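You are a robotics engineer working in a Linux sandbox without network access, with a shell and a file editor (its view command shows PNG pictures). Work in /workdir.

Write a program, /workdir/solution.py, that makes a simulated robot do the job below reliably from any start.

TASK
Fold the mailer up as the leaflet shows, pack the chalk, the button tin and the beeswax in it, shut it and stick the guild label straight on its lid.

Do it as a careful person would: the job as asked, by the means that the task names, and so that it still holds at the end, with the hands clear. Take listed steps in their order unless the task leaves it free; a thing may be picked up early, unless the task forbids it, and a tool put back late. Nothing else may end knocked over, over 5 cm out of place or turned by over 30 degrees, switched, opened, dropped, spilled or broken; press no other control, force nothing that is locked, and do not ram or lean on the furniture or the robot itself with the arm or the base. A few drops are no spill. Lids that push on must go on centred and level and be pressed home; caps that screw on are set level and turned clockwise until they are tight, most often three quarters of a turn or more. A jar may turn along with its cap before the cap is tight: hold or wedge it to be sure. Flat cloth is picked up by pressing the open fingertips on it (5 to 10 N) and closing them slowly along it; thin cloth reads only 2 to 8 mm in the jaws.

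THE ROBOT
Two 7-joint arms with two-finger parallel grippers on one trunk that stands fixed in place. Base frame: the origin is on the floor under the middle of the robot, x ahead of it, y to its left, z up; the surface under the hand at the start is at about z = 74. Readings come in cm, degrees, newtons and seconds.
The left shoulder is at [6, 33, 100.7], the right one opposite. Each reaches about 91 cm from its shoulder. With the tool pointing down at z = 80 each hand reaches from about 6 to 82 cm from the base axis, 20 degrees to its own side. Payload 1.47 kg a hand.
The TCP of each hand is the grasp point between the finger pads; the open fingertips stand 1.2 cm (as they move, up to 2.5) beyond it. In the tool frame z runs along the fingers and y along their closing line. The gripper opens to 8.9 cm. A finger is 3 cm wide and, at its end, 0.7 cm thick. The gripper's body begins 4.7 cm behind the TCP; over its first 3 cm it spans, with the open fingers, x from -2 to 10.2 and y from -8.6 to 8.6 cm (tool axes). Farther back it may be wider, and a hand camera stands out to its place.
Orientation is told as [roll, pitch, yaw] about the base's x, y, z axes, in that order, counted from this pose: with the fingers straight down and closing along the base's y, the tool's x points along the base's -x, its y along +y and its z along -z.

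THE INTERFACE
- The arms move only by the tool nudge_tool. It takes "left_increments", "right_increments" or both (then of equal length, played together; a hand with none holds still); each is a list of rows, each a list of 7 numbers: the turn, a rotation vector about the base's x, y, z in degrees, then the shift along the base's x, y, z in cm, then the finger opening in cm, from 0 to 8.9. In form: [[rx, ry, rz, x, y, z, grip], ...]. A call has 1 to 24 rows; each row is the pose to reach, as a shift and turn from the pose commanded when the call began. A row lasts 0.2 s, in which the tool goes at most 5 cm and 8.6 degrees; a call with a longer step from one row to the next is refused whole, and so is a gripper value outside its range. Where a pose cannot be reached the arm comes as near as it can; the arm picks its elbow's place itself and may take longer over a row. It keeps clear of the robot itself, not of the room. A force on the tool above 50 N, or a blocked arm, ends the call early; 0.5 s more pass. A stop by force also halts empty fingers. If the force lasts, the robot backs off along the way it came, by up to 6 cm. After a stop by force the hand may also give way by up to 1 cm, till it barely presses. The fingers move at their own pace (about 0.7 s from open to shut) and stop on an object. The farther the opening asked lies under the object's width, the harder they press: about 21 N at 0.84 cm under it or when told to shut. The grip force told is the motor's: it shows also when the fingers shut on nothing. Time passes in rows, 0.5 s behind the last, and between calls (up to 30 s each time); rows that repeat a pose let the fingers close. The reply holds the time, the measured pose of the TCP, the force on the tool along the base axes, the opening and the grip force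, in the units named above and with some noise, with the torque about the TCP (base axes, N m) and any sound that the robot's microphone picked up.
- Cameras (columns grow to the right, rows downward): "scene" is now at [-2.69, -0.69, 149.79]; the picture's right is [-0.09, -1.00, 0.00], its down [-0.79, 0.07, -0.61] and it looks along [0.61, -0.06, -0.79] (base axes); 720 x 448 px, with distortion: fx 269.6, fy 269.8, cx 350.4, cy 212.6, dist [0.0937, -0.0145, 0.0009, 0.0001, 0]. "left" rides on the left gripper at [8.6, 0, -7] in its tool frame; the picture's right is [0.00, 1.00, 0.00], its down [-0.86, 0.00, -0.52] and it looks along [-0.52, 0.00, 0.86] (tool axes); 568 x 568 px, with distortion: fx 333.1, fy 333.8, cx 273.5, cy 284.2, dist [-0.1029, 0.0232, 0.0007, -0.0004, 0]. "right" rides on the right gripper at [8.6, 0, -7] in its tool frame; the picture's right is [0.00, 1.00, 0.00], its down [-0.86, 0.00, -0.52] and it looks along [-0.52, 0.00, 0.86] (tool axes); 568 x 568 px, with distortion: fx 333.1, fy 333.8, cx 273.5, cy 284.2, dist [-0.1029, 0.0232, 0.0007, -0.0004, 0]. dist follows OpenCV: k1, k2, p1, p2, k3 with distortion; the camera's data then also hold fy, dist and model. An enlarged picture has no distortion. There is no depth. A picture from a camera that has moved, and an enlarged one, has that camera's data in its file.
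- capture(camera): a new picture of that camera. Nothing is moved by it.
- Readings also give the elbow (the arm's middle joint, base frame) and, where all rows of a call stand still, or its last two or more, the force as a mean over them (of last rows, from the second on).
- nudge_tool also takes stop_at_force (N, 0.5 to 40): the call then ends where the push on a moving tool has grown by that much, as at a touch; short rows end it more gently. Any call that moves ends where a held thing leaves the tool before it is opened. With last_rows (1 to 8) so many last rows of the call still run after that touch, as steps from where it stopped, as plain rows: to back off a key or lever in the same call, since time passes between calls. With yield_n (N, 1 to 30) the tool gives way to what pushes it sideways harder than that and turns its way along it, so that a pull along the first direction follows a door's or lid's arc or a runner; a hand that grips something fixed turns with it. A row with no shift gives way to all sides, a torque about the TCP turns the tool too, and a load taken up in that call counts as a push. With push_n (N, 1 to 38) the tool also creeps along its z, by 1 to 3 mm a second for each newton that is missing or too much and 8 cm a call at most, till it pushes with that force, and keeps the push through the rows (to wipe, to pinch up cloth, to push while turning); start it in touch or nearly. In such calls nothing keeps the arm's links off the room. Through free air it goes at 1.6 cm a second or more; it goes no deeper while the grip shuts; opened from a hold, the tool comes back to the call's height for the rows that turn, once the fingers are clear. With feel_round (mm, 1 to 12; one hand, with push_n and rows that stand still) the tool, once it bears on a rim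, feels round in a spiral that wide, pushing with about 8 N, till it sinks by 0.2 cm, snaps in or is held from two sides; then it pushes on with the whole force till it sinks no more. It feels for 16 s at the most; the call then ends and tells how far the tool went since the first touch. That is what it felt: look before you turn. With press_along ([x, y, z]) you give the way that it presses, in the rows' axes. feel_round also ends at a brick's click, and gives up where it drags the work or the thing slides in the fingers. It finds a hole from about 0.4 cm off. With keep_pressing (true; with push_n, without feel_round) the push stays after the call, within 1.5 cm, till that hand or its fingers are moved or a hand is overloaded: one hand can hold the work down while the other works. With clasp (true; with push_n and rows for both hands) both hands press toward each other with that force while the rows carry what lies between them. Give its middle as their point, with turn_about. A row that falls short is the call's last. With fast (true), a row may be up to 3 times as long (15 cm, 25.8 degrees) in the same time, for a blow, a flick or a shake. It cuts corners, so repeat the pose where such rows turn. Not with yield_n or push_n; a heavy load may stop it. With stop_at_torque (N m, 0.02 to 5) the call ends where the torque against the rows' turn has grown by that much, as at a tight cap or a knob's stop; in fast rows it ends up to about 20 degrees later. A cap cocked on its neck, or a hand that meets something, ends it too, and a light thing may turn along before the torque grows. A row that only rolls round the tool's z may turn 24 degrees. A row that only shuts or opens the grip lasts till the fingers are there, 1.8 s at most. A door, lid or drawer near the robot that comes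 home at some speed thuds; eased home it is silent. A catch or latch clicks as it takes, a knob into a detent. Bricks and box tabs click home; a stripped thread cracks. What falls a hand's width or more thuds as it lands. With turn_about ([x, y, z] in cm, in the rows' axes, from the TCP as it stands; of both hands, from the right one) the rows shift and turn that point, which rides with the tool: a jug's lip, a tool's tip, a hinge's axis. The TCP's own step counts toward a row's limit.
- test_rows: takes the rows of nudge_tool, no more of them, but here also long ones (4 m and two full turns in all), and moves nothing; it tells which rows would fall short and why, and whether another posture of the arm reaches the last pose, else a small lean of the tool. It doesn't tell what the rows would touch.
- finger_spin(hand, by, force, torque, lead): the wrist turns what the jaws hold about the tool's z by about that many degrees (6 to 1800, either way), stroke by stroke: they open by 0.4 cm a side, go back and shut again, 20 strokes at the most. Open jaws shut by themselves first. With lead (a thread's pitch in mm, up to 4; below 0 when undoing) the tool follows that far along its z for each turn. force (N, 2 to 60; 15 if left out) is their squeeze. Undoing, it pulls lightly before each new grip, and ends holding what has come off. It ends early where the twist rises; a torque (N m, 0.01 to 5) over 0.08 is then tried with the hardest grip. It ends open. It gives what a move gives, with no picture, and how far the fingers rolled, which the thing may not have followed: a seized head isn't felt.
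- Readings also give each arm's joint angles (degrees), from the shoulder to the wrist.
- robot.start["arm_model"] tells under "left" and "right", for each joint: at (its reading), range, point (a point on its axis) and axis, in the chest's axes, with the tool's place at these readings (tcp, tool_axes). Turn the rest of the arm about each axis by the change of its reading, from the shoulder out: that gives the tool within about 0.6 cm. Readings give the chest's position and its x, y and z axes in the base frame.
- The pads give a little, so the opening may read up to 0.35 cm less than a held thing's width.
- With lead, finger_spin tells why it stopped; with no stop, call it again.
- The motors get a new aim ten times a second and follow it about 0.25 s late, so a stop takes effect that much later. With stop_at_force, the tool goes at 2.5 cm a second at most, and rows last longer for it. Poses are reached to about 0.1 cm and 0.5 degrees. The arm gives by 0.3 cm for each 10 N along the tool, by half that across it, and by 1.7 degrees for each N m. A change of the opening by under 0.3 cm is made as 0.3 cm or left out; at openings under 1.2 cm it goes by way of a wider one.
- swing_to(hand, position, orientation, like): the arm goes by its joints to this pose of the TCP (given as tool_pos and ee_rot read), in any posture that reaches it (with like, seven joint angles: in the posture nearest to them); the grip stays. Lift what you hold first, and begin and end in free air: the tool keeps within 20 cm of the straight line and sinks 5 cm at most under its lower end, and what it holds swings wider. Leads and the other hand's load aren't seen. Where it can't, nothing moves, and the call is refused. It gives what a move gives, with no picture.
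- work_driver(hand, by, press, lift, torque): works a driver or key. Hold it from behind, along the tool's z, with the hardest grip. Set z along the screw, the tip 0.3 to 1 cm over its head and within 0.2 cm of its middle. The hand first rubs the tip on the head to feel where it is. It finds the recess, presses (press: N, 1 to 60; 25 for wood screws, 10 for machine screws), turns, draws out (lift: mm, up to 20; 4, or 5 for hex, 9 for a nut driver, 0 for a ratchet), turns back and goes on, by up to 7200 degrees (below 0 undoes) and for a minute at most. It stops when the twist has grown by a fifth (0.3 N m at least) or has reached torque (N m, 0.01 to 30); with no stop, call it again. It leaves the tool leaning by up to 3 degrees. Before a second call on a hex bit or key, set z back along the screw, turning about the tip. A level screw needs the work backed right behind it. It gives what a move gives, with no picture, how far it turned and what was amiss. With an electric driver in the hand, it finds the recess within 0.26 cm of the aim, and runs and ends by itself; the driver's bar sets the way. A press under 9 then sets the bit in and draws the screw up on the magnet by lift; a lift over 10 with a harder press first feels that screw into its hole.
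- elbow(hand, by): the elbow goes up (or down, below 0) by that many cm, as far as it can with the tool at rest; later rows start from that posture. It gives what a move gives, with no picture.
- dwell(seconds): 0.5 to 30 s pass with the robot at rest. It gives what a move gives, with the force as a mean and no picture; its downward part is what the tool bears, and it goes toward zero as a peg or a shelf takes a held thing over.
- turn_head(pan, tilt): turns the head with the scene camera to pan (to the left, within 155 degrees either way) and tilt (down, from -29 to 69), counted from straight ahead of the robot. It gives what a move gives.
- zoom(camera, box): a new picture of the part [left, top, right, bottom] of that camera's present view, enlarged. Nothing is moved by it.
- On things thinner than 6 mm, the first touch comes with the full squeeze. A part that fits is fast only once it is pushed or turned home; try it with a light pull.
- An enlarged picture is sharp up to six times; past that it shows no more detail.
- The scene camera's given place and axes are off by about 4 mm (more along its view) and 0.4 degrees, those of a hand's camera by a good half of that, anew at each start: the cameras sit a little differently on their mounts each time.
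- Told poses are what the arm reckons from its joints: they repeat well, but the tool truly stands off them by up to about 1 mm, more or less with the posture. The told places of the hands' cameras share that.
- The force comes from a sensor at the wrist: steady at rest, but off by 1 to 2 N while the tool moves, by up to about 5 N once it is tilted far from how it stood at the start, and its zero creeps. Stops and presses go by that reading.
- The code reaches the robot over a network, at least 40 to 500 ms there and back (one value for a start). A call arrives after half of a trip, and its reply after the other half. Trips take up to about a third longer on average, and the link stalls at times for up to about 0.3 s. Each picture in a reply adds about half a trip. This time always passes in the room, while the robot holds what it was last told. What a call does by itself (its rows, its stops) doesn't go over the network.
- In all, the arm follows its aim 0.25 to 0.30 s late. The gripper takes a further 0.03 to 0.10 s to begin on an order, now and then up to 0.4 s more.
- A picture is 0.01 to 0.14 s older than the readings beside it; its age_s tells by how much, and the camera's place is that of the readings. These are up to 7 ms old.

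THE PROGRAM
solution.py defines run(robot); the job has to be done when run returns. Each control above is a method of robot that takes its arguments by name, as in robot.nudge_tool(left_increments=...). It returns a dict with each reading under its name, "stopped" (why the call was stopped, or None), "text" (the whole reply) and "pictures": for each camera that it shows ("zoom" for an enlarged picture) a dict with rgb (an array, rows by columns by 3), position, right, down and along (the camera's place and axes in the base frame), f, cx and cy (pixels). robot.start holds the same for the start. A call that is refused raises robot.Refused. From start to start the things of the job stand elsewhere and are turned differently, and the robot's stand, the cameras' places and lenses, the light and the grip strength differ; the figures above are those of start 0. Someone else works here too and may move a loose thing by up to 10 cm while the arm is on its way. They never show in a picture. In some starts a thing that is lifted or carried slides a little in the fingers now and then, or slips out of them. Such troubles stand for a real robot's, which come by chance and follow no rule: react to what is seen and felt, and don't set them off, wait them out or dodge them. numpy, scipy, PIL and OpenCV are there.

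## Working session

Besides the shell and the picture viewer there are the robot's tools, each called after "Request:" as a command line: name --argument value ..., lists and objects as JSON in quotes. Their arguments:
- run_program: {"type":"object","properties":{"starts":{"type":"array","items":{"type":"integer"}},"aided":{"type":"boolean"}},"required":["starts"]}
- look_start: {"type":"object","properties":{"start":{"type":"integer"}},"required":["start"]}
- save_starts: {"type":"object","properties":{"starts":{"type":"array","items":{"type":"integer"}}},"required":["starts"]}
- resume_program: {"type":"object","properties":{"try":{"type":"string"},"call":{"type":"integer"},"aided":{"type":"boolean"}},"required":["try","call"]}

Start 0 reads:
clock: 0.0
left_tool_pos: [42.28, 18.82, 105.41]
left_ee_rot: [0.0, 0.0, 0.1]
left_ft_force: [0.0, 0.0, 0.0]
left_wrist_torque: [0.0, 0.0, 0.0]
left_width: 8.87
left_grasp_force: 0.1
left_joint angles: [38.8, -18.1, -14.9, 120.3, -4.7, 77.2, -154.3]
left_elbow: [3.51, 36.69, 130.11]
right_tool_pos: [44.43, -12.89, 103.83]
right_ee_rot: [-0.1, 0.1, 0.2]
right_ft_force: [0.0, 0.0, 0.0]
right_wrist_torque: [0.0, 0.0, 0.0]
right_width: 8.87
right_grasp_force: 0.0
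right_joint angles: [55.1, -9.7, -25.3, 114.6, -4.4, 74.4, -148.9]
right_elbow: [7.69, -34.5, 130.39]
chest position: [-0.0, 0.0, 100.71]
chest axes: [[1.0, 0.0, 0.0], [0.0, 1.0, 0.0], [0.0, 0.0, 1.0]]
head pan, tilt: [-5.3, 52.5]
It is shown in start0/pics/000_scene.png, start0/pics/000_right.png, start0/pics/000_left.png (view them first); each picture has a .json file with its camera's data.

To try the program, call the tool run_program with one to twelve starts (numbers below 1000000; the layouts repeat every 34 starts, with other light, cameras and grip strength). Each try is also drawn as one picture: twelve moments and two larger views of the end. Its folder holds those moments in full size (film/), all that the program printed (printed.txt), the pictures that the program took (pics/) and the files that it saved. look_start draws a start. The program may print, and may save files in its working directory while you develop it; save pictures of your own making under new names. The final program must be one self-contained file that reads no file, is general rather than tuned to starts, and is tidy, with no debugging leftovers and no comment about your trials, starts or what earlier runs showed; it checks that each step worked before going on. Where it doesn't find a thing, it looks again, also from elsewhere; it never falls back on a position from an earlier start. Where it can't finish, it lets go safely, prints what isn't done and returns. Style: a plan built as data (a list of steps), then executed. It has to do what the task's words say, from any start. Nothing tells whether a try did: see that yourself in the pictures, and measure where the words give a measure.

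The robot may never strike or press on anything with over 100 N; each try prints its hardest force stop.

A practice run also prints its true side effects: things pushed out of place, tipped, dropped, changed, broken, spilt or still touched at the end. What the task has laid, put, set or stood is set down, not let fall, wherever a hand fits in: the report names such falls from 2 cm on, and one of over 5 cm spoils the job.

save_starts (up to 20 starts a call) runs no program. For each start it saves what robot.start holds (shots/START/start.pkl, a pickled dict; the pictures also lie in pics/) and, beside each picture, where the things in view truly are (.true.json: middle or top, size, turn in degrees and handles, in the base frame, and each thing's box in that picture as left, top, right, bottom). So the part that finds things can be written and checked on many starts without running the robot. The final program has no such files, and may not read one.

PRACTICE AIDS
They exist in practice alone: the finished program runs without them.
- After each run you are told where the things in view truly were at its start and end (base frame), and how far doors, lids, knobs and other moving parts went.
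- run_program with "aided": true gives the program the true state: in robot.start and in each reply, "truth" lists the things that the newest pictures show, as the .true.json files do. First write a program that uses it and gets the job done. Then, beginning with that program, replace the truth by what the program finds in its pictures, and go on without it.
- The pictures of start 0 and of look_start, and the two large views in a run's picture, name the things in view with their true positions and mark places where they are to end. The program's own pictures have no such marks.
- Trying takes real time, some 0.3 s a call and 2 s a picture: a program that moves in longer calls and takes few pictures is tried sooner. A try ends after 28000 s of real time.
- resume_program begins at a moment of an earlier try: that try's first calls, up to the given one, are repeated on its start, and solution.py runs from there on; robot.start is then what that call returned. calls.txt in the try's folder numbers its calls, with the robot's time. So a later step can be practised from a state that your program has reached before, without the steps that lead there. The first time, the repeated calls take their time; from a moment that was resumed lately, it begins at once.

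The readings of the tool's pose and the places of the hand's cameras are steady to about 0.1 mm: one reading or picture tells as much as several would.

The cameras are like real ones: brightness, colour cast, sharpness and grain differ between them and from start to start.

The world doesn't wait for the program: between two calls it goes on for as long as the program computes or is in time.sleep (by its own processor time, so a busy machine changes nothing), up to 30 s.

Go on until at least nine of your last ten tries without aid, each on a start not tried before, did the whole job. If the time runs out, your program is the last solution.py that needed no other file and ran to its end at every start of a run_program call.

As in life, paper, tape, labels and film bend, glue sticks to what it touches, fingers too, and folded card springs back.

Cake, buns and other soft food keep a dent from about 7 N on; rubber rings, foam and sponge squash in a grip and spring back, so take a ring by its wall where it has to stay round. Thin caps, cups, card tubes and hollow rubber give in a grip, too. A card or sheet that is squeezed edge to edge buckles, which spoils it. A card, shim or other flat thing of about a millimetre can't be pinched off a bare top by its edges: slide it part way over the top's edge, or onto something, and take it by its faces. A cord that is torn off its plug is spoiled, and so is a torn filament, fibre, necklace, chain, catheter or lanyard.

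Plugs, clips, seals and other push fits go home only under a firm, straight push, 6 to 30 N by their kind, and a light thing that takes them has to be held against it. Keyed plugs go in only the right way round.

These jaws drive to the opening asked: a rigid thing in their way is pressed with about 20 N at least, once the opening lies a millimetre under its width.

```bash
cd /workdir; ls -laR . | head -50; cat start0/pics/*.json; nproc; free -g; python3 -c "import numpy, scipy, cv2, sys; print(numpy.__version__, scipy.__version__, cv2.__version__, sys.version)"
```

```text
.:
total 16
drwxr-xr-x  4 agent agent 4096 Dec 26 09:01 .
drwxr-xr-x 22 root  root  4096 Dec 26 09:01 ..
drwxr-xr-x  2 agent agent 4096 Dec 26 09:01 pics
drwxr-xr-x  3 agent agent 4096 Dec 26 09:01 start0

./pics:
total 8
drwxr-xr-x 2 agent agent 4096 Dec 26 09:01 .
drwxr-xr-x 4 agent agent 4096 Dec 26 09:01 ..

./start0:
total 12
drwxr-xr-x 3 agent agent 4096 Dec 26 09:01 .
drwxr-xr-x 4 agent agent 4096 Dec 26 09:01 ..
drwxr-xr-x 2 agent agent 4096 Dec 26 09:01 pics

./start0/pics:
total 1232
drwxr-xr-x 2 agent agent   4096 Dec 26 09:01 .
drwxr-xr-x 3 agent agent   4096 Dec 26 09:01 ..
-rw-r--r-- 1 agent agent    273 Jan  1  1970 000_left.json
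-rw-r--r-- 1 agent agent 395168 Jan  1  1970 000_left.png
-rw-r--r-- 1 agent agent    275 Jan  1  1970 000_right.json
-rw-r--r-- 1 agent agent 458317 Jan  1  1970 000_right.png
-rw-r--r-- 1 agent agent    273 Jan  1  1970 000_scene.json
-rw-r--r-- 1 agent agent 384757 Jan  1  1970 000_scene.png
{"position": [33.68, 18.74, 112.5], "right": [-0.0002, 1.0, -0.0004], "down": [0.8551, 0.0003, 0.5186], "along": [0.5186, -0.0002, -0.8551], "f": 333.1, "cx": 273.5, "cy": 284.2, "fy": 333.8, "dist": [-0.1029, 0.0232, 0.0007, -0.0004, 0], "model": "radial", "age_s": 0.024}{"position": [35.87, -12.97, 110.96], "right": [-0.0014, 1.0, -0.0022], "down": [0.8557, 0.0023, 0.5174], "along": [0.5174, -0.0011, -0.8557], "f": 333.1, "cx": 273.5, "cy": 284.2, "fy": 333.8, "dist": [-0.1029, 0.0232, 0.0007, -0.0004, 0], "model": "radial", "age_s": 0.033}{"position": [-2.69, -0.69, 149.79], "right": [-0.0915, -0.9958, 0.0], "down": [-0.7897, 0.0726, -0.6092], "along": [0.6066, -0.0557, -0.793], "f": 269.6, "cx": 350.4, "cy": 212.6, "fy": 269.8, "dist": [0.0937, -0.0145, 0.0009, 0.0001, 0], "model": "radial", "age_s": 0.04}2
               total        used        free      shared  buff/cache   available
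Mem:               3           0           3           0           0           3
Swap:              0           0           0
2.3.5 1.16.1 4.12.0 3.13.15 (main, Aug  5 2026, 12:25:43) [GCC 15.3.0]
```

View /workdir/start0/pics/000_scene.png

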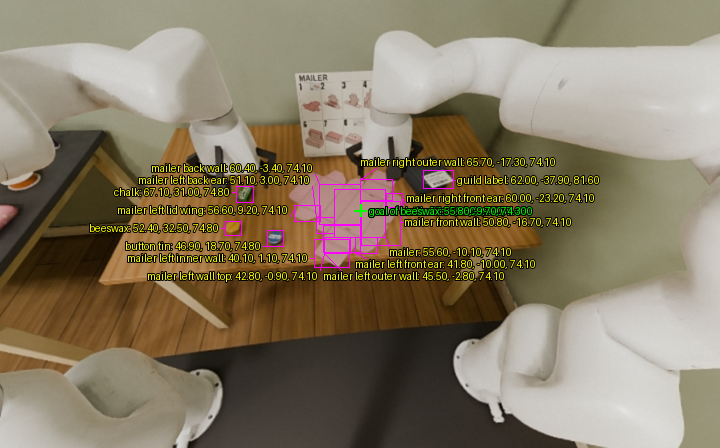

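View /workdir/start0/pics/000_right.png

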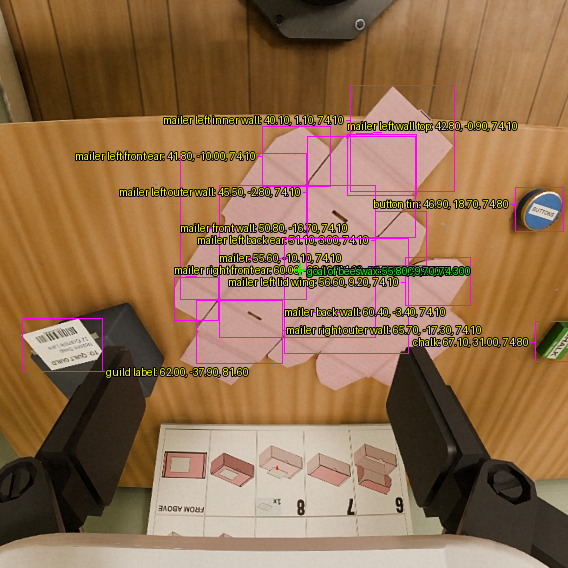

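View /workdir/start0/pics/000_left.png

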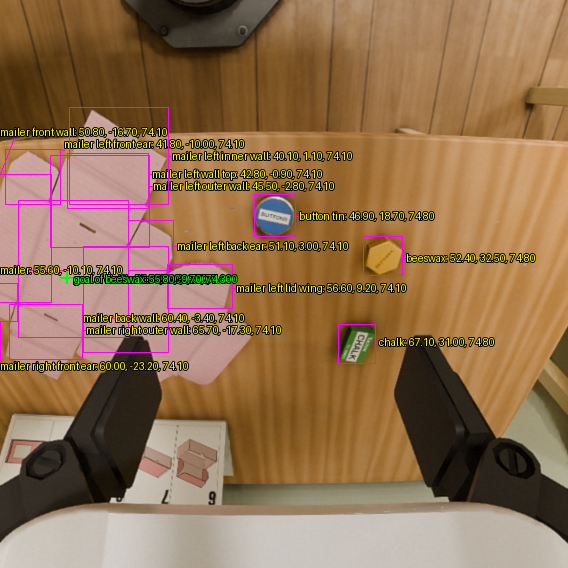

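Request:
save_starts --starts '[0,1,2,3,4,5,6,7,8,9,10,11,12,13,14,15,16,17,18,19]'

```text
shots/0: start.pkl, pics/000_scene.true.json, pics/000_right.true.json, pics/000_left.true.json
shots/1: start.pkl, pics/000_scene.true.json, pics/000_right.true.json, pics/000_left.true.json
shots/2: start.pkl, pics/000_scene.true.json, pics/000_right.true.json, pics/000_left.true.json
shots/3: start.pkl, pics/000_scene.true.json, pics/000_right.true.json, pics/000_left.true.json
shots/4: start.pkl, pics/000_scene.true.json, pics/000_right.true.json, pics/000_left.true.json
shots/5: start.pkl, pics/000_scene.true.json, pics/000_right.true.json, pics/000_left.true.json
shots/6: start.pkl, pics/000_scene.true.json, pics/000_right.true.json, pics/000_left.true.json
shots/7: start.pkl, pics/000_scene.true.json, pics/000_right.true.json, pics/000_left.true.json
shots/8: start.pkl, pics/000_scene.true.json, pics/000_right.true.json, pics/000_left.true.json
shots/9: start.pkl, pics/000_scene.true.json, pics/000_right.true.json, pics/000_left.true.json
shots/10: start.pkl, pics/000_scene.true.json, pics/000_right.true.json, pics/000_left.true.json
shots/11: start.pkl, pics/000_scene.true.json, pics/000_right.true.json, pics/000_left.true.json
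shots/12: start.pkl, pics/000_scene.true.json, pics/000_right.true.json, pics/000_left.true.json
shots/13: start.pkl, pics/000_scene.true.json, pics/000_right.true.json, pics/000_left.true.json
shots/14: start.pkl, pics/000_scene.true.json, pics/000_right.true.json, pics/000_left.true.json
shots/15: start.pkl, pics/000_scene.true.json, pics/000_right.true.json, pics/000_left.true.json
shots/16: start.pkl, pics/000_scene.true.json, pics/000_right.true.json, pics/000_left.true.json
shots/17: start.pkl, pics/000_scene.true.json, pics/000_right.true.json, pics/000_left.true.json
shots/18: start.pkl, pics/000_scene.true.json, pics/000_right.true.json, pics/000_left.true.json
shots/19: start.pkl, pics/000_scene.true.json, pics/000_right.true.json, pics/000_left.true.json
```

```bash
cd /workdir; ls -R shots | head -30; cat shots/0/pics/*right*.true.json
```

```text
shots:
0
1
10
11
12
13
14
15
16
17
18
19
2
3
4
5
6
7
8
9

shots/0:
pics
start.pkl

shots/0/pics:
000_left.json
000_left.png
000_left.true.json
{"time_s": 0.0, "things": [{"name": "mailer", "centre": [55.6, -10.1, 74.1], "size": [18.6, 10.3, 0.3], "yaw": -36.0, "tilt": 0, "foot_top_z": [74.0, 74.3], "box": [219, 185, 375, 337]}, {"name": "chalk", "centre": [67.1, 31.0, 74.8], "size": [5.8, 3.8, 1.7], "yaw": -11.0, "tilt": 0, "foot_top_z": [74.0, 75.7], "box": [535, 321, 580, 361]}, {"name": "mailer inside", "top": [55.8, -9.7, 74.3], "size": [14.2, 7.6], "yaw": -36.0}, {"name": "button tin", "centre": [46.9, 18.7, 74.8], "size": [4.6, 4.6, 1.7], "yaw": 77.0, "tilt": 0, "foot_top_z": [74.0, 75.7], "box": [515, 187, 563, 231]}, {"name": "beeswax", "centre": [52.4, 32.5, 74.8], "size": [4.8, 4.2, 1.7], "yaw": 145.0, "tilt": 0, "foot_top_z": [74.0, 75.7]}, {"name": "guild label", "centre": [62.0, -37.9, 81.6], "size":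 [8.5, 6.0, 0.0], "yaw": -72.0, "tilt": 0, "foot_top_z": [81.5, 81.6], "box": [22, 318, 102, 371]}, {"name": "mailer left front ear", "centre": [41.8, -10.0, 74.1], "handles": [[40.6, -8.8, 74.1]], "moves": "turns", "axis": [0.58, 0.81, 0.0], "pivot": [43.5, -11.5, 74.1], "now": -0.0, "shut_open": [90.0, 0.0], "box": [262, 126, 330, 186]}, {"name": "mailer front wall", "centre": [50.8, -16.7, 74.1], "moves": "turns", "axis": [-0.81, 0.58, 0.0], "pivot": [52.6, -14.2, 74.1], "now": 0.0, "shut_open": [90.0, 0.0], "box": [180, 153, 306, 299]}, {"name": "mailer left outer wall", "centre": [45.5, -2.8, 74.1], "moves": "turns", "axis": [0.58, 0.81, 0.0], "pivot": [48.0, -4.6, 74.1], "now": -0.0, "shut_open": [90.0, 0.0], "box": [307, 136, 415, 237]}, {"name": "mailer left wall top", "centre": [42.8, -0.9, 74.1], "moves": "turns", "axis": [0.58, 0.81, 0.0], "pivot": [43.1, -1.1, 74.1], "now": -0.0, "shut_open": [90.0, 0.0], "box": [347, 134, 416, 195]}, {"name": "mailer left inner wall", "centre": [40.1, 1.1, 74.1], "handles": [[38.3, 2.4, 74.1]], "moves": "turns", "axis": [0.58, 0.81, 0.0], "pivot": [42.5, -0.7, 74.1], "now": -0.0, "shut_open": [90.0, 0.0], "box": [350, 85, 454, 191]}, {"name": "mailer left back ear", "centre": [51.1, 3.0, 74.1], "handles": [[49.6, 3.7, 74.1]], "moves": "turns", "axis": [0.58, 0.81, 0.0], "pivot": [53.1, 1.9, 74.1], "now": 0.0, "shut_open": [90.0, 0.0], "box": [375, 211, 426, 265]}, {"name": "mailer back wall", "centre": [60.4, -3.4, 74.1], "moves": "turns", "axis": [0.81, -0.58, 0.0], "pivot": [58.6, -5.9, 74.1], "now": -0.0, "shut_open": [90.0, 0.0], "box": [284, 238, 408, 353]}, {"name": "mailer right front ear", "centre": [60.0, -23.2, 74.1], "handles": [[61.6, -23.8, 74.1]], "moves": "turns", "axis": [-0.58, -0.81, 0.0], "pivot": [58.1, -22.0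, 74.1], "now": -0.0, "shut_open": [90.0, 0.0], "box": [174, 277, 218, 320]}, {"name": "mailer left lid wing", "centre": [56.6, 9.2, 74.1], "handles": [[55.4, 11.3, 74.1]], "moves": "turns", "axis": [0.58, 0.81, 0.0], "pivot": [58.3, 7.8, 74.1], "now": 0.0, "shut_open": [90.0, 0.0], "box": [405, 257, 470, 305]}, {"name": "mailer right outer wall", "centre": [65.7, -17.3, 74.1], "moves": "turns", "axis": [-0.58, -0.81, 0.0], "pivot": [63.2, -15.5, 74.1], "now": -0.0, "shut_open": [90.0, 0.0], "box": [196, 300, 282, 363]}]}
```

Request:
save_starts --starts '[20,21,22,23,24,25,26,27,28,29,30,31,32,33]'

```text
shots/20: start.pkl, pics/000_scene.true.json, pics/000_right.true.json, pics/000_left.true.json
shots/21: start.pkl, pics/000_scene.true.json, pics/000_right.true.json, pics/000_left.true.json
shots/22: start.pkl, pics/000_scene.true.json, pics/000_right.true.json, pics/000_left.true.json
shots/23: start.pkl, pics/000_scene.true.json, pics/000_right.true.json, pics/000_left.true.json
shots/24: start.pkl, pics/000_scene.true.json, pics/000_right.true.json, pics/000_left.true.json
shots/25: start.pkl, pics/000_scene.true.json, pics/000_right.true.json, pics/000_left.true.json
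shots/26: start.pkl, pics/000_scene.true.json, pics/000_right.true.json, pics/000_left.true.json
shots/27: start.pkl, pics/000_scene.true.json, pics/000_right.true.json, pics/000_left.true.json
shots/28: start.pkl, pics/000_scene.true.json, pics/000_right.true.json, pics/000_left.true.json
shots/29: start.pkl, pics/000_scene.true.json, pics/000_right.true.json, pics/000_left.true.json
shots/30: start.pkl, pics/000_scene.true.json, pics/000_right.true.json, pics/000_left.true.json
shots/31: start.pkl, pics/000_scene.true.json, pics/000_right.true.json, pics/000_left.true.json
shots/32: start.pkl, pics/000_scene.true.json, pics/000_right.true.json, pics/000_left.true.json
shots/33: start.pkl, pics/000_scene.true.json, pics/000_right.true.json, pics/000_left.true.json
```

```bash
cd /workdir; cat > /tmp/a.py <<'E'
import json,pickle,glob
for s in range(20):
    d={}
    for f in glob.glob(f'shots/{s}/pics/*.true.json'):
        for t in json.load(open(f))['things']: d[t['name']]=t
    print(s)
    for k,t in d.items():
        if s==0 or s==3: print('   ',{a:b for a,b in t.items() if a!='box'})
        elif 'size' in t: print('   ',k,t.get('centre',t.get('top')),t['size'],t['yaw'])
st=pickle.load(open('shots/0/start.pkl','rb'))
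for k,v in st.items():
    if k!='pictures': print(k,v)
print({k:(v.shape if hasattr(v,'shape') else v) for k,v in st['pictures']['left'].items()})
E
python3 /tmp/a.py
```

```text
0
    {'name': 'mailer', 'centre': [55.6, -10.1, 74.1], 'size': [18.6, 10.3, 0.3], 'yaw': -36.0, 'tilt': 0, 'foot_top_z': [74.0, 74.3]}
    {'name': 'chalk', 'centre': [67.1, 31.0, 74.8], 'size': [5.8, 3.8, 1.7], 'yaw': -11.0, 'tilt': 0, 'foot_top_z': [74.0, 75.7]}
    {'name': 'mailer inside', 'top': [55.8, -9.7, 74.3], 'size': [14.2, 7.6], 'yaw': -36.0}
    {'name': 'button tin', 'centre': [46.9, 18.7, 74.8], 'size': [4.6, 4.6, 1.7], 'yaw': 77.0, 'tilt': 0, 'foot_top_z': [74.0, 75.7]}
    {'name': 'beeswax', 'centre': [52.4, 32.5, 74.8], 'size': [4.8, 4.2, 1.7], 'yaw': 145.0, 'tilt': 0, 'foot_top_z': [74.0, 75.7]}
    {'name': 'guild label', 'centre': [62.0, -37.9, 81.6], 'size': [8.5, 6.0, 0.0], 'yaw': -72.0, 'tilt': 0, 'foot_top_z': [81.5, 81.6]}
    {'name': 'mailer left front ear', 'centre': [41.8, -10.0, 74.1], 'handles': [[40.6, -8.8, 74.1]], 'moves': 'turns', 'axis': [0.58, 0.81, 0.0], 'pivot': [43.5, -11.5, 74.1], 'now': -0.0, 'shut_open': [90.0, 0.0]}
    {'name': 'mailer front wall', 'centre': [50.8, -16.7, 74.1], 'moves': 'turns', 'axis': [-0.81, 0.58, 0.0], 'pivot': [52.6, -14.2, 74.1], 'now': 0.0, 'shut_open': [90.0, 0.0]}
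    {'name': 'mailer left outer wall', 'centre': [45.5, -2.8, 74.1], 'moves': 'turns', 'axis': [0.58, 0.81, 0.0], 'pivot': [48.0, -4.6, 74.1], 'now': -0.0, 'shut_open': [90.0, 0.0]}
    {'name': 'mailer left wall top', 'centre': [42.8, -0.9, 74.1], 'moves': 'turns', 'axis': [0.58, 0.81, 0.0], 'pivot': [43.1, -1.1, 74.1], 'now': -0.0, 'shut_open': [90.0, 0.0]}
    {'name': 'mailer left inner wall', 'centre': [40.1, 1.1, 74.1], 'handles': [[38.3, 2.4, 74.1]], 'moves': 'turns', 'axis': [0.58, 0.81, 0.0], 'pivot': [42.5, -0.7, 74.1], 'now': -0.0, 'shut_open': [90.0, 0.0]}
    {'name': 'mailer left back ear', 'centre': [51.1, 3.0, 74.1], 'handles': [[49.6, 3.7, 74.1]], 'moves': 'turns', 'axis': [0.58, 0.81, 0.0], 'pivot': [53.1, 1.9, 74.1], 'now': 0.0, 'shut_open': [90.0, 0.0]}
    {'name': 'mailer back wall', 'centre': [60.4, -3.4, 74.1], 'moves': 'turns', 'axis': [0.81, -0.58, 0.0], 'pivot': [58.6, -5.9, 74.1], 'now': -0.0, 'shut_open': [90.0, 0.0]}
    {'name': 'mailer right front ear', 'centre': [60.0, -23.2, 74.1], 'handles': [[61.6, -23.8, 74.1]], 'moves': 'turns', 'axis': [-0.58, -0.81, 0.0], 'pivot': [58.1, -22.0, 74.1], 'now': -0.0, 'shut_open': [90.0, 0.0]}
    {'name': 'mailer left lid wing', 'centre': [56.6, 9.2, 74.1], 'handles': [[55.4, 11.3, 74.1]], 'moves': 'turns', 'axis': [0.58, 0.81, 0.0], 'pivot': [58.3, 7.8, 74.1], 'now': 0.0, 'shut_open': [90.0, 0.0]}
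    {'name': 'mailer right outer wall', 'centre': [65.7, -17.3, 74.1], 'moves': 'turns', 'axis': [-0.58, -0.81, 0.0], 'pivot': [63.2, -15.5, 74.1], 'now': -0.0, 'shut_open': [90.0, 0.0]}
1
    mailer [56.4, -10.1, 74.1] [18.6, 10.3, 0.3] -126.0
    chalk [74.9, 15.7, 74.8] [5.8, 3.8, 1.7] 89.0
    mailer inside [56.8, -10.4, 74.3] [14.2, 7.6] -126.0
    button tin [56.9, 22.8, 74.8] [4.6, 4.6, 1.7] -39.0
    beeswax [81.5, 10.7, 74.8] [4.8, 4.2, 1.7] -165.0
    guild label [56.8, -37.8, 81.6] [8.5, 6.0, 0.0] -94.0
    label feeder [62.1, -38.2, 77.7] [12.0, 11.8, 7.5] -94.0
2
    mailer [52.9, 1.6, 74.1] [18.6, 10.3, 0.3] -90.0
    chalk [74.9, 25.7, 74.8] [5.8, 3.8, 1.7] -118.0
    mailer inside [53.3, 1.6, 74.3] [14.2, 7.6] -90.0
    button tin [59.6, 41.2, 74.8] [4.6, 4.6, 1.7] 105.0
    beeswax [65.1, 22.5, 74.8] [4.8, 4.2, 1.7] -157.0
    guild label [55.4, -39.6, 81.6] [8.5, 6.0, 0.0] -74.0
    label feeder [60.5, -38.1, 77.7] [12.0, 11.8, 7.5] -74.0
3
    {'name': 'mailer', 'centre': [54.0, -1.5, 74.1], 'size': [18.6, 10.3, 0.3], 'yaw': -83.0, 'tilt': 0, 'foot_top_z': [74.0, 74.3]}
    {'name': 'chalk', 'centre': [51.3, 28.7, 74.8], 'size': [5.8, 3.8, 1.7], 'yaw': 144.0, 'tilt': 0, 'foot_top_z': [74.0, 75.7]}
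    {'name': 'mailer inside', 'top': [54.4, -1.5, 74.3], 'size': [14.2, 7.6], 'yaw': -83.0}
    {'name': 'button tin', 'centre': [70.1, 24.1, 74.8], 'size': [4.6, 4.6, 1.7], 'yaw': 91.0, 'tilt': 0, 'foot_top_z': [74.0, 75.7]}
    {'name': 'beeswax', 'centre': [74.5, 16.7, 74.8], 'size': [4.8, 4.2, 1.7], 'yaw': 115.0, 'tilt': 0, 'foot_top_z': [74.0, 75.7]}
    {'name': 'guild label', 'centre': [64.5, -30.7, 81.6], 'size': [8.5, 6.0, 0.0], 'yaw': -118.0, 'tilt': 0, 'foot_top_z': [81.5, 81.6]}
    {'name': 'mailer right front ear', 'centre': [47.5, -13.7, 74.1], 'handles': [[48.1, -15.3, 74.1]], 'moves': 'turns', 'axis': [-0.99, -0.13, 0.0], 'pivot': [47.0, -11.5, 74.1], 'now': -0.0, 'shut_open': [90.0, 0.0]}
    {'name': 'mailer left inner wall', 'centre': [51.7, 17.4, 74.1], 'handles': [[51.4, 19.6, 74.1]], 'moves': 'turns', 'axis': [0.99, 0.13, 0.0], 'pivot': [52.0, 14.5, 74.1], 'now': -0.0, 'shut_open': [90.0, 0.0]}
    {'name': 'mailer left front ear', 'centre': [44.6, 8.6, 74.1], 'handles': [[44.8, 10.4, 74.1]], 'moves': 'turns', 'axis': [0.99, 0.13, 0.0], 'pivot': [44.7, 6.4, 74.1], 'now': -0.0, 'shut_open': [90.0, 0.0]}
    {'name': 'mailer left wall top', 'centre': [52.1, 14.1, 74.1], 'moves': 'turns', 'axis': [0.99, 0.13, 0.0], 'pivot': [52.1, 13.8, 74.1], 'now': -0.0, 'shut_open': [90.0, 0.0]}
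    {'name': 'mailer left outer wall', 'centre': [52.5, 10.8, 74.1], 'moves': 'turns', 'axis': [0.99, 0.13, 0.0], 'pivot': [52.9, 7.7, 74.1], 'now': -0.0, 'shut_open': [90.0, 0.0]}
    {'name': 'mailer right outer wall', 'centre': [55.6, -13.8, 74.1], 'moves': 'turns', 'axis': [-0.99, -0.13, 0.0], 'pivot': [55.2, -10.8, 74.1], 'now': -0.0, 'shut_open': [90.0, 0.0]}
    {'name': 'mailer right wall top', 'centre': [56.0, -17.2, 74.1], 'moves': 'turns', 'axis': [-0.99, -0.13, 0.0], 'pivot': [56.0, -16.8, 74.1], 'now': -0.0, 'shut_open': [90.0, 0.0]}
    {'name': 'mailer right inner wall', 'centre': [56.4, -20.5, 74.1], 'handles': [[56.7, -22.7, 74.1]], 'moves': 'turns', 'axis': [-0.99, -0.13, 0.0], 'pivot': [56.1, -17.5, 74.1], 'now': -0.0, 'shut_open': [90.0, 0.0]}
    {'name': 'mailer front wall', 'centre': [45.9, -2.5, 74.1], 'moves': 'turns', 'axis': [-0.13, 0.99, 0.0], 'pivot': [48.9, -2.2, 74.1], 'now': 0.0, 'shut_open': [90.0, 0.0]}
    {'name': 'mailer left back ear', 'centre': [60.6, 10.6, 74.1], 'handles': [[60.0, 12.3, 74.1]], 'moves': 'turns', 'axis': [0.99, 0.13, 0.0], 'pivot': [61.1, 8.4, 74.1], 'now': 0.0, 'shut_open': [90.0, 0.0]}
4
    mailer [56.6, 5.3, 74.1] [18.6, 10.3, 0.3] -171.0
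    chalk [48.9, 28.9, 74.8] [5.8, 3.8, 1.7] 46.0
    mailer inside [56.7, 4.9, 74.3] [14.2, 7.6] -171.0
    button tin [53.9, 44.4, 74.8] [4.6, 4.6, 1.7] -42.0
    beeswax [58.8, 33.4, 74.8] [4.8, 4.2, 1.7] -21.0
    guild label [53.0, -34.1, 81.6] [8.5, 6.0, 0.0] -89.0
    label feeder [58.3, -34.0, 77.7] [12.0, 11.8, 7.5] -89.0
5
    mailer [60.5, -4.8, 74.1] [18.6, 10.3, 0.3] 125.0
    chalk [63.7, 29.6, 74.8] [5.8, 3.8, 1.7] -117.0
    mailer inside [60.1, -5.1, 74.3] [14.2, 7.6] 125.0
    button tin [77.0, 28.0, 74.8] [4.6, 4.6, 1.7] -173.0
    beeswax [51.4, 28.7, 74.8] [4.8, 4.2, 1.7] -10.0
    guild label [58.7, -38.4, 81.6] [8.5, 6.0, 0.0] -91.0
6
    mailer [52.2, -0.5, 74.1] [18.6, 10.3, 0.3] -60.0
    chalk [85.8, 19.9, 74.8] [5.8, 3.8, 1.7] -52.0
    mailer inside [52.5, -0.3, 74.3] [14.2, 7.6] -60.0
    button tin [50.3, 28.9, 74.8] [4.6, 4.6, 1.7] 21.0
    beeswax [75.4, 37.4, 74.8] [4.8, 4.2, 1.7] 156.0
    guild label [56.3, -35.9, 81.6] [8.5, 6.0, 0.0] -99.0
7
    mailer [53.4, 4.1, 74.1] [18.6, 10.3, 0.3] -105.0
    chalk [80.2, 17.0, 74.8] [5.8, 3.8, 1.7] -109.0
    mailer inside [53.8, 4.0, 74.3] [14.2, 7.6] -105.0
    button tin [69.1, 18.5, 74.8] [4.6, 4.6, 1.7] -33.0
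    beeswax [48.3, 26.1, 74.8] [4.8, 4.2, 1.7] -2.0
    guild label [63.1, -42.0, 81.6] [8.5, 6.0, 0.0] -83.0
8
    mailer [58.0, 6.8, 74.1] [18.6, 10.3, 0.3] -128.0
    chalk [66.2, 45.2, 74.8] [5.8, 3.8, 1.7] 58.0
    mailer inside [58.3, 6.5, 74.3] [14.2, 7.6] -128.0
    button tin [73.5, 35.1, 74.8] [4.6, 4.6, 1.7] 160.0
    beeswax [52.1, 27.6, 74.8] [4.8, 4.2, 1.7] -158.0
    guild label [63.5, -26.7, 81.6] [8.5, 6.0, 0.0] -126.0
9
    mailer [58.3, 2.2, 74.1] [18.6, 10.3, 0.3] 43.0
    chalk [66.0, 33.8, 74.8] [5.8, 3.8, 1.7] -136.0
    mailer inside [58.0, 2.5, 74.3] [14.2, 7.6] 43.0
    button tin [70.4, 26.2, 74.8] [4.6, 4.6, 1.7] 88.0
    beeswax [80.5, 30.9, 74.8] [4.8, 4.2, 1.7] -25.0
    guild label [71.5, -33.6, 81.6] [8.5, 6.0, 0.0] -107.0
10
    mailer [60.6, -6.2, 74.1] [18.6, 10.3, 0.3] 8.0
    chalk [73.2, 29.6, 74.8] [5.8, 3.8, 1.7] 137.0
    mailer inside [60.6, -5.8, 74.3] [14.2, 7.6] 8.0
    button tin [46.8, 30.7, 74.8] [4.6, 4.6, 1.7] -63.0
    beeswax [46.6, 21.9, 74.8] [4.8, 4.2, 1.7] -3.0
    guild label [54.2, -42.4, 81.6] [8.5, 6.0, 0.0] -87.0
    label feeder [59.5, -42.1, 77.7] [12.0, 11.8, 7.5] -87.0
11
    mailer [46.7, -9.6, 74.1] [18.6, 10.3, 0.3] -100.0
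    chalk [78.0, -1.7, 74.8] [5.8, 3.8, 1.7] 161.0
    mailer inside [47.0, -9.7, 74.3] [14.2, 7.6] -100.0
    button tin [51.3, 22.4, 74.8] [4.6, 4.6, 1.7] -158.0
    beeswax [69.1, 18.0, 74.8] [4.8, 4.2, 1.7] 22.0
    guild label [71.0, -35.1, 81.6] [8.5, 6.0, 0.0] -108.0
12
    mailer [56.9, -1.2, 74.1] [18.6, 10.3, 0.3] -97.0
    chalk [78.1, 15.3, 74.8] [5.8, 3.8, 1.7] 148.0
    mailer inside [57.3, -1.2, 74.3] [14.2, 7.6] -97.0
    button tin [74.0, 23.1, 74.8] [4.6, 4.6, 1.7] 103.0
    beeswax [56.1, 33.0, 74.8] [4.8, 4.2, 1.7] 159.0
    guild label [60.8, -34.6, 81.6] [8.5, 6.0, 0.0] -83.0
13
    mailer [60.9, 4.7, 74.1] [18.6, 10.3, 0.3] -175.0
    chalk [71.9, 30.4, 74.8] [5.8, 3.8, 1.7] 78.0
    mailer inside [60.9, 4.3, 74.3] [14.2, 7.6] -175.0
    button tin [46.7, 29.0, 74.8] [4.6, 4.6, 1.7] 171.0
    beeswax [60.9, 27.0, 74.8] [4.8, 4.2, 1.7] -159.0
    guild label [66.6, -30.2, 81.6] [8.5, 6.0, 0.0] -80.0
14
    mailer [52.7, 9.4, 74.1] [18.6, 10.3, 0.3] -96.0
    chalk [61.5, 39.1, 74.8] [5.8, 3.8, 1.7] -49.0
    mailer inside [53.1, 9.3, 74.3] [14.2, 7.6] -96.0
    button tin [76.9, 29.6, 74.8] [4.6, 4.6, 1.7] 76.0
    beeswax [82.0, 21.3, 74.8] [4.8, 4.2, 1.7] -107.0
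    guild label [51.2, -29.5, 81.6] [8.5, 6.0, 0.0] -96.0
15
    mailer [60.8, -3.0, 74.1] [18.6, 10.3, 0.3] 64.0
    chalk [62.4, 42.7, 74.8] [5.8, 3.8, 1.7] 154.0
    mailer inside [60.4, -2.8, 74.3] [14.2, 7.6] 64.0
    button tin [58.7, 21.9, 74.8] [4.6, 4.6, 1.7] 15.0
    beeswax [78.9, 29.7, 74.8] [4.8, 4.2, 1.7] -98.0
    guild label [60.5, -34.5, 81.6] [8.5, 6.0, 0.0] -91.0
16
    mailer [59.7, 9.7, 74.1] [18.6, 10.3, 0.3] -156.0
    chalk [65.2, 35.1, 74.8] [5.8, 3.8, 1.7] 61.0
    mailer inside [59.9, 9.3, 74.3] [14.2, 7.6] -156.0
    button tin [56.9, 31.9, 74.8] [4.6, 4.6, 1.7] -175.0
    beeswax [77.2, 31.5, 74.8] [4.8, 4.2, 1.7] -33.0
    guild label [61.3, -35.5, 81.6] [8.5, 6.0, 0.0] -95.0
17
    mailer [57.2, 5.5, 74.1] [18.6, 10.3, 0.3] -83.0
    chalk [68.2, 36.6, 74.8] [5.8, 3.8, 1.7] 54.0
    mailer inside [57.6, 5.5, 74.3] [14.2, 7.6] -83.0
    button tin [67.0, 26.6, 74.8] [4.6, 4.6, 1.7] -62.0
    beeswax [83.4, 26.9, 74.8] [4.8, 4.2, 1.7] -179.0
    guild label [55.3, -38.9, 81.6] [8.5, 6.0, 0.0] -55.0
18
    mailer [70.6, -10.2, 74.1] [18.6, 10.3, 0.3] 99.0
    chalk [58.7, 31.0, 74.8] [5.8, 3.8, 1.7] 11.0
    mailer inside [70.2, -10.3, 74.3] [14.2, 7.6] 99.0
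    button tin [77.4, 23.6, 74.8] [4.6, 4.6, 1.7] -171.0
    beeswax [65.9, 22.3, 74.8] [4.8, 4.2, 1.7] 141.0
    guild label [58.2, -39.4, 81.6] [8.5, 6.0, 0.0] -98.0
    label feeder [63.5, -40.1, 77.7] [12.0, 11.8, 7.5] -98.0
19
    mailer [54.1, -11.5, 74.1] [18.6, 10.3, 0.3] -127.0
    chalk [58.0, 26.5, 74.8] [5.8, 3.8, 1.7] 59.0
    mailer inside [54.4, -11.8, 74.3] [14.2, 7.6] -127.0
    button tin [53.9, 37.6, 74.8] [4.6, 4.6, 1.7] -87.0
    beeswax [50.2, 8.8, 74.8] [4.8, 4.2, 1.7] -74.0
    guild label [71.6, -40.0, 81.6] [8.5, 6.0, 0.0] -88.0
stopped None
text clock: 0.0
left_tool_pos: [42.28, 18.82, 105.41]
left_ee_rot: [0.0, 0.0, 0.1]
left_ft_force: [0.0, 0.0, 0.0]
left_wrist_torque: [0.0, 0.0, 0.0]
left_width: 8.87
left_grasp_force: 0.1
left_joint angles: [38.8, -18.1, -14.9, 120.3, -4.7, 77.2, -154.3]
left_elbow: [3.51, 36.69, 130.11]
right_tool_pos: [44.43, -12.89, 103.83]
right_ee_rot: [-0.1, 0.1, 0.2]
right_ft_force: [0.0, 0.0, 0.0]
right_wrist_torque: [0.0, 0.0, 0.0]
right_width: 8.87
right_grasp_force: 0.0
right_joint angles: [55.1, -9.7, -25.3, 114.6, -4.4, 74.4, -148.9]
right_elbow: [7.69, -34.5, 130.39]
chest position: [-0.0, 0.0, 100.71]
chest axes: [[1.0, 0.0, 0.0], [0.0, 1.0, 0.0], [0.0, 0.0, 1.0]]
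head pan, tilt: [-5.3, 52.5]
clock 0.0
left_tool_pos [42.28, 18.82, 105.41]
left_ee_rot [0.0, 0.0, 0.1]
left_ft_force [0.0, 0.0, 0.0]
left_wrist_torque [0.0, 0.0, 0.0]
left_width 8.87
left_grasp_force 0.1
left_joint angles [38.8, -18.1, -14.9, 120.3, -4.7, 77.2, -154.3]
left_elbow [3.51, 36.69, 130.11]
right_tool_pos [44.43, -12.89, 103.83]
right_ee_rot [-0.1, 0.1, 0.2]
right_ft_force [0.0, 0.0, 0.0]
right_wrist_torque [0.0, 0.0, 0.0]
right_width 8.87
right_grasp_force 0.0
right_joint angles [55.1, -9.7, -25.3, 114.6, -4.4, 74.4, -148.9]
right_elbow [7.69, -34.5, 130.39]
chest position [-0.0, 0.0, 100.71]
chest axes [[1.0, 0.0, 0.0], [0.0, 1.0, 0.0], [0.0, 0.0, 1.0]]
head pan, tilt [-5.3, 52.5]
arm_model {'left': {'at': [38.8, -18.09, -14.91, 120.32, -4.68, 77.22, -154.3], 'range': [[-175.0, 175.0], [-116.0, 118.0], [-175.0, 175.0], [-3.0, 181.0], [-175.0, 175.0], [-95.0, 178.0], [-175.0, 175.0]], 'point': [[6.0, 33.0, 0.0], [6.0, 33.0, 0.0], [-1.09, 38.7, 27.85], [3.52, 36.73, 29.43], [35.44, 22.11, 29.4], [35.44, 22.11, 29.4], [42.3, 18.82, 19.7]], 'axis': [[0.0, 0.0, -1.0], [0.6266, 0.7793, 0.0], [0.242, -0.1945, -0.9506], [0.4148, 0.9064, -0.0799], [-0.8793, 0.4219, 0.2209], [0.4325, 0.9016, -0.0004], [-0.0001, 0.0005, 1.0]], 'slides': [False, False, False, False, False, False, False], 'tcp': [42.3, 18.82, 4.72], 'tool_axes': [[-1.0, -0.0013, -0.0001], [-0.0013, 1.0, -0.0005], [0.0001, -0.0005, -1.0]]}, 'right': {'at': [55.12, -9.73, -25.32, 114.59, -4.39, 74.38, -148.85], 'range': [[-175.0, 175.0], [-116.0, 118.0], [-175.0, 175.0], [-3.0, 181.0], [-175.0, 175.0], [-95.0, 178.0], [-175.0, 175.0]], 'point': [[6.0, -33.0, 0.0], [6.0, -33.0, 0.0], [3.17, -37.06, 28.88], [7.68, -34.51, 29.68], [37.95, -16.8, 27.83], [37.95, -16.8, 27.83], [44.43, -12.87, 18.12]], 'axis':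 [[0.0, 0.0, 1.0], [-0.8204, 0.5718, 0.0], [-0.0967, -0.1387, 0.9856], [-0.5005, 0.8627, 0.0723], [0.8225, 0.4999, -0.2711], [-0.5197, 0.8543, -0.0014], [-0.0009, -0.0022, -1.0]], 'slides': [False, False, False, False, False, False, False], 'tcp': [44.42, -12.9, 3.14], 'tool_axes': [[-1.0, -0.0029, 0.001], [-0.0029, 1.0, -0.0022], [-0.0009, -0.0022, -1.0]]}}
{'position': (3,), 'right': (3,), 'down': (3,), 'along': (3,), 'f': 333.1, 'cx': 273.5, 'cy': 284.2, 'fy': 333.8, 'dist': (5,), 'model': 'radial', 'age_s': 0.024, 'rgb': (568, 568, 3)}
```

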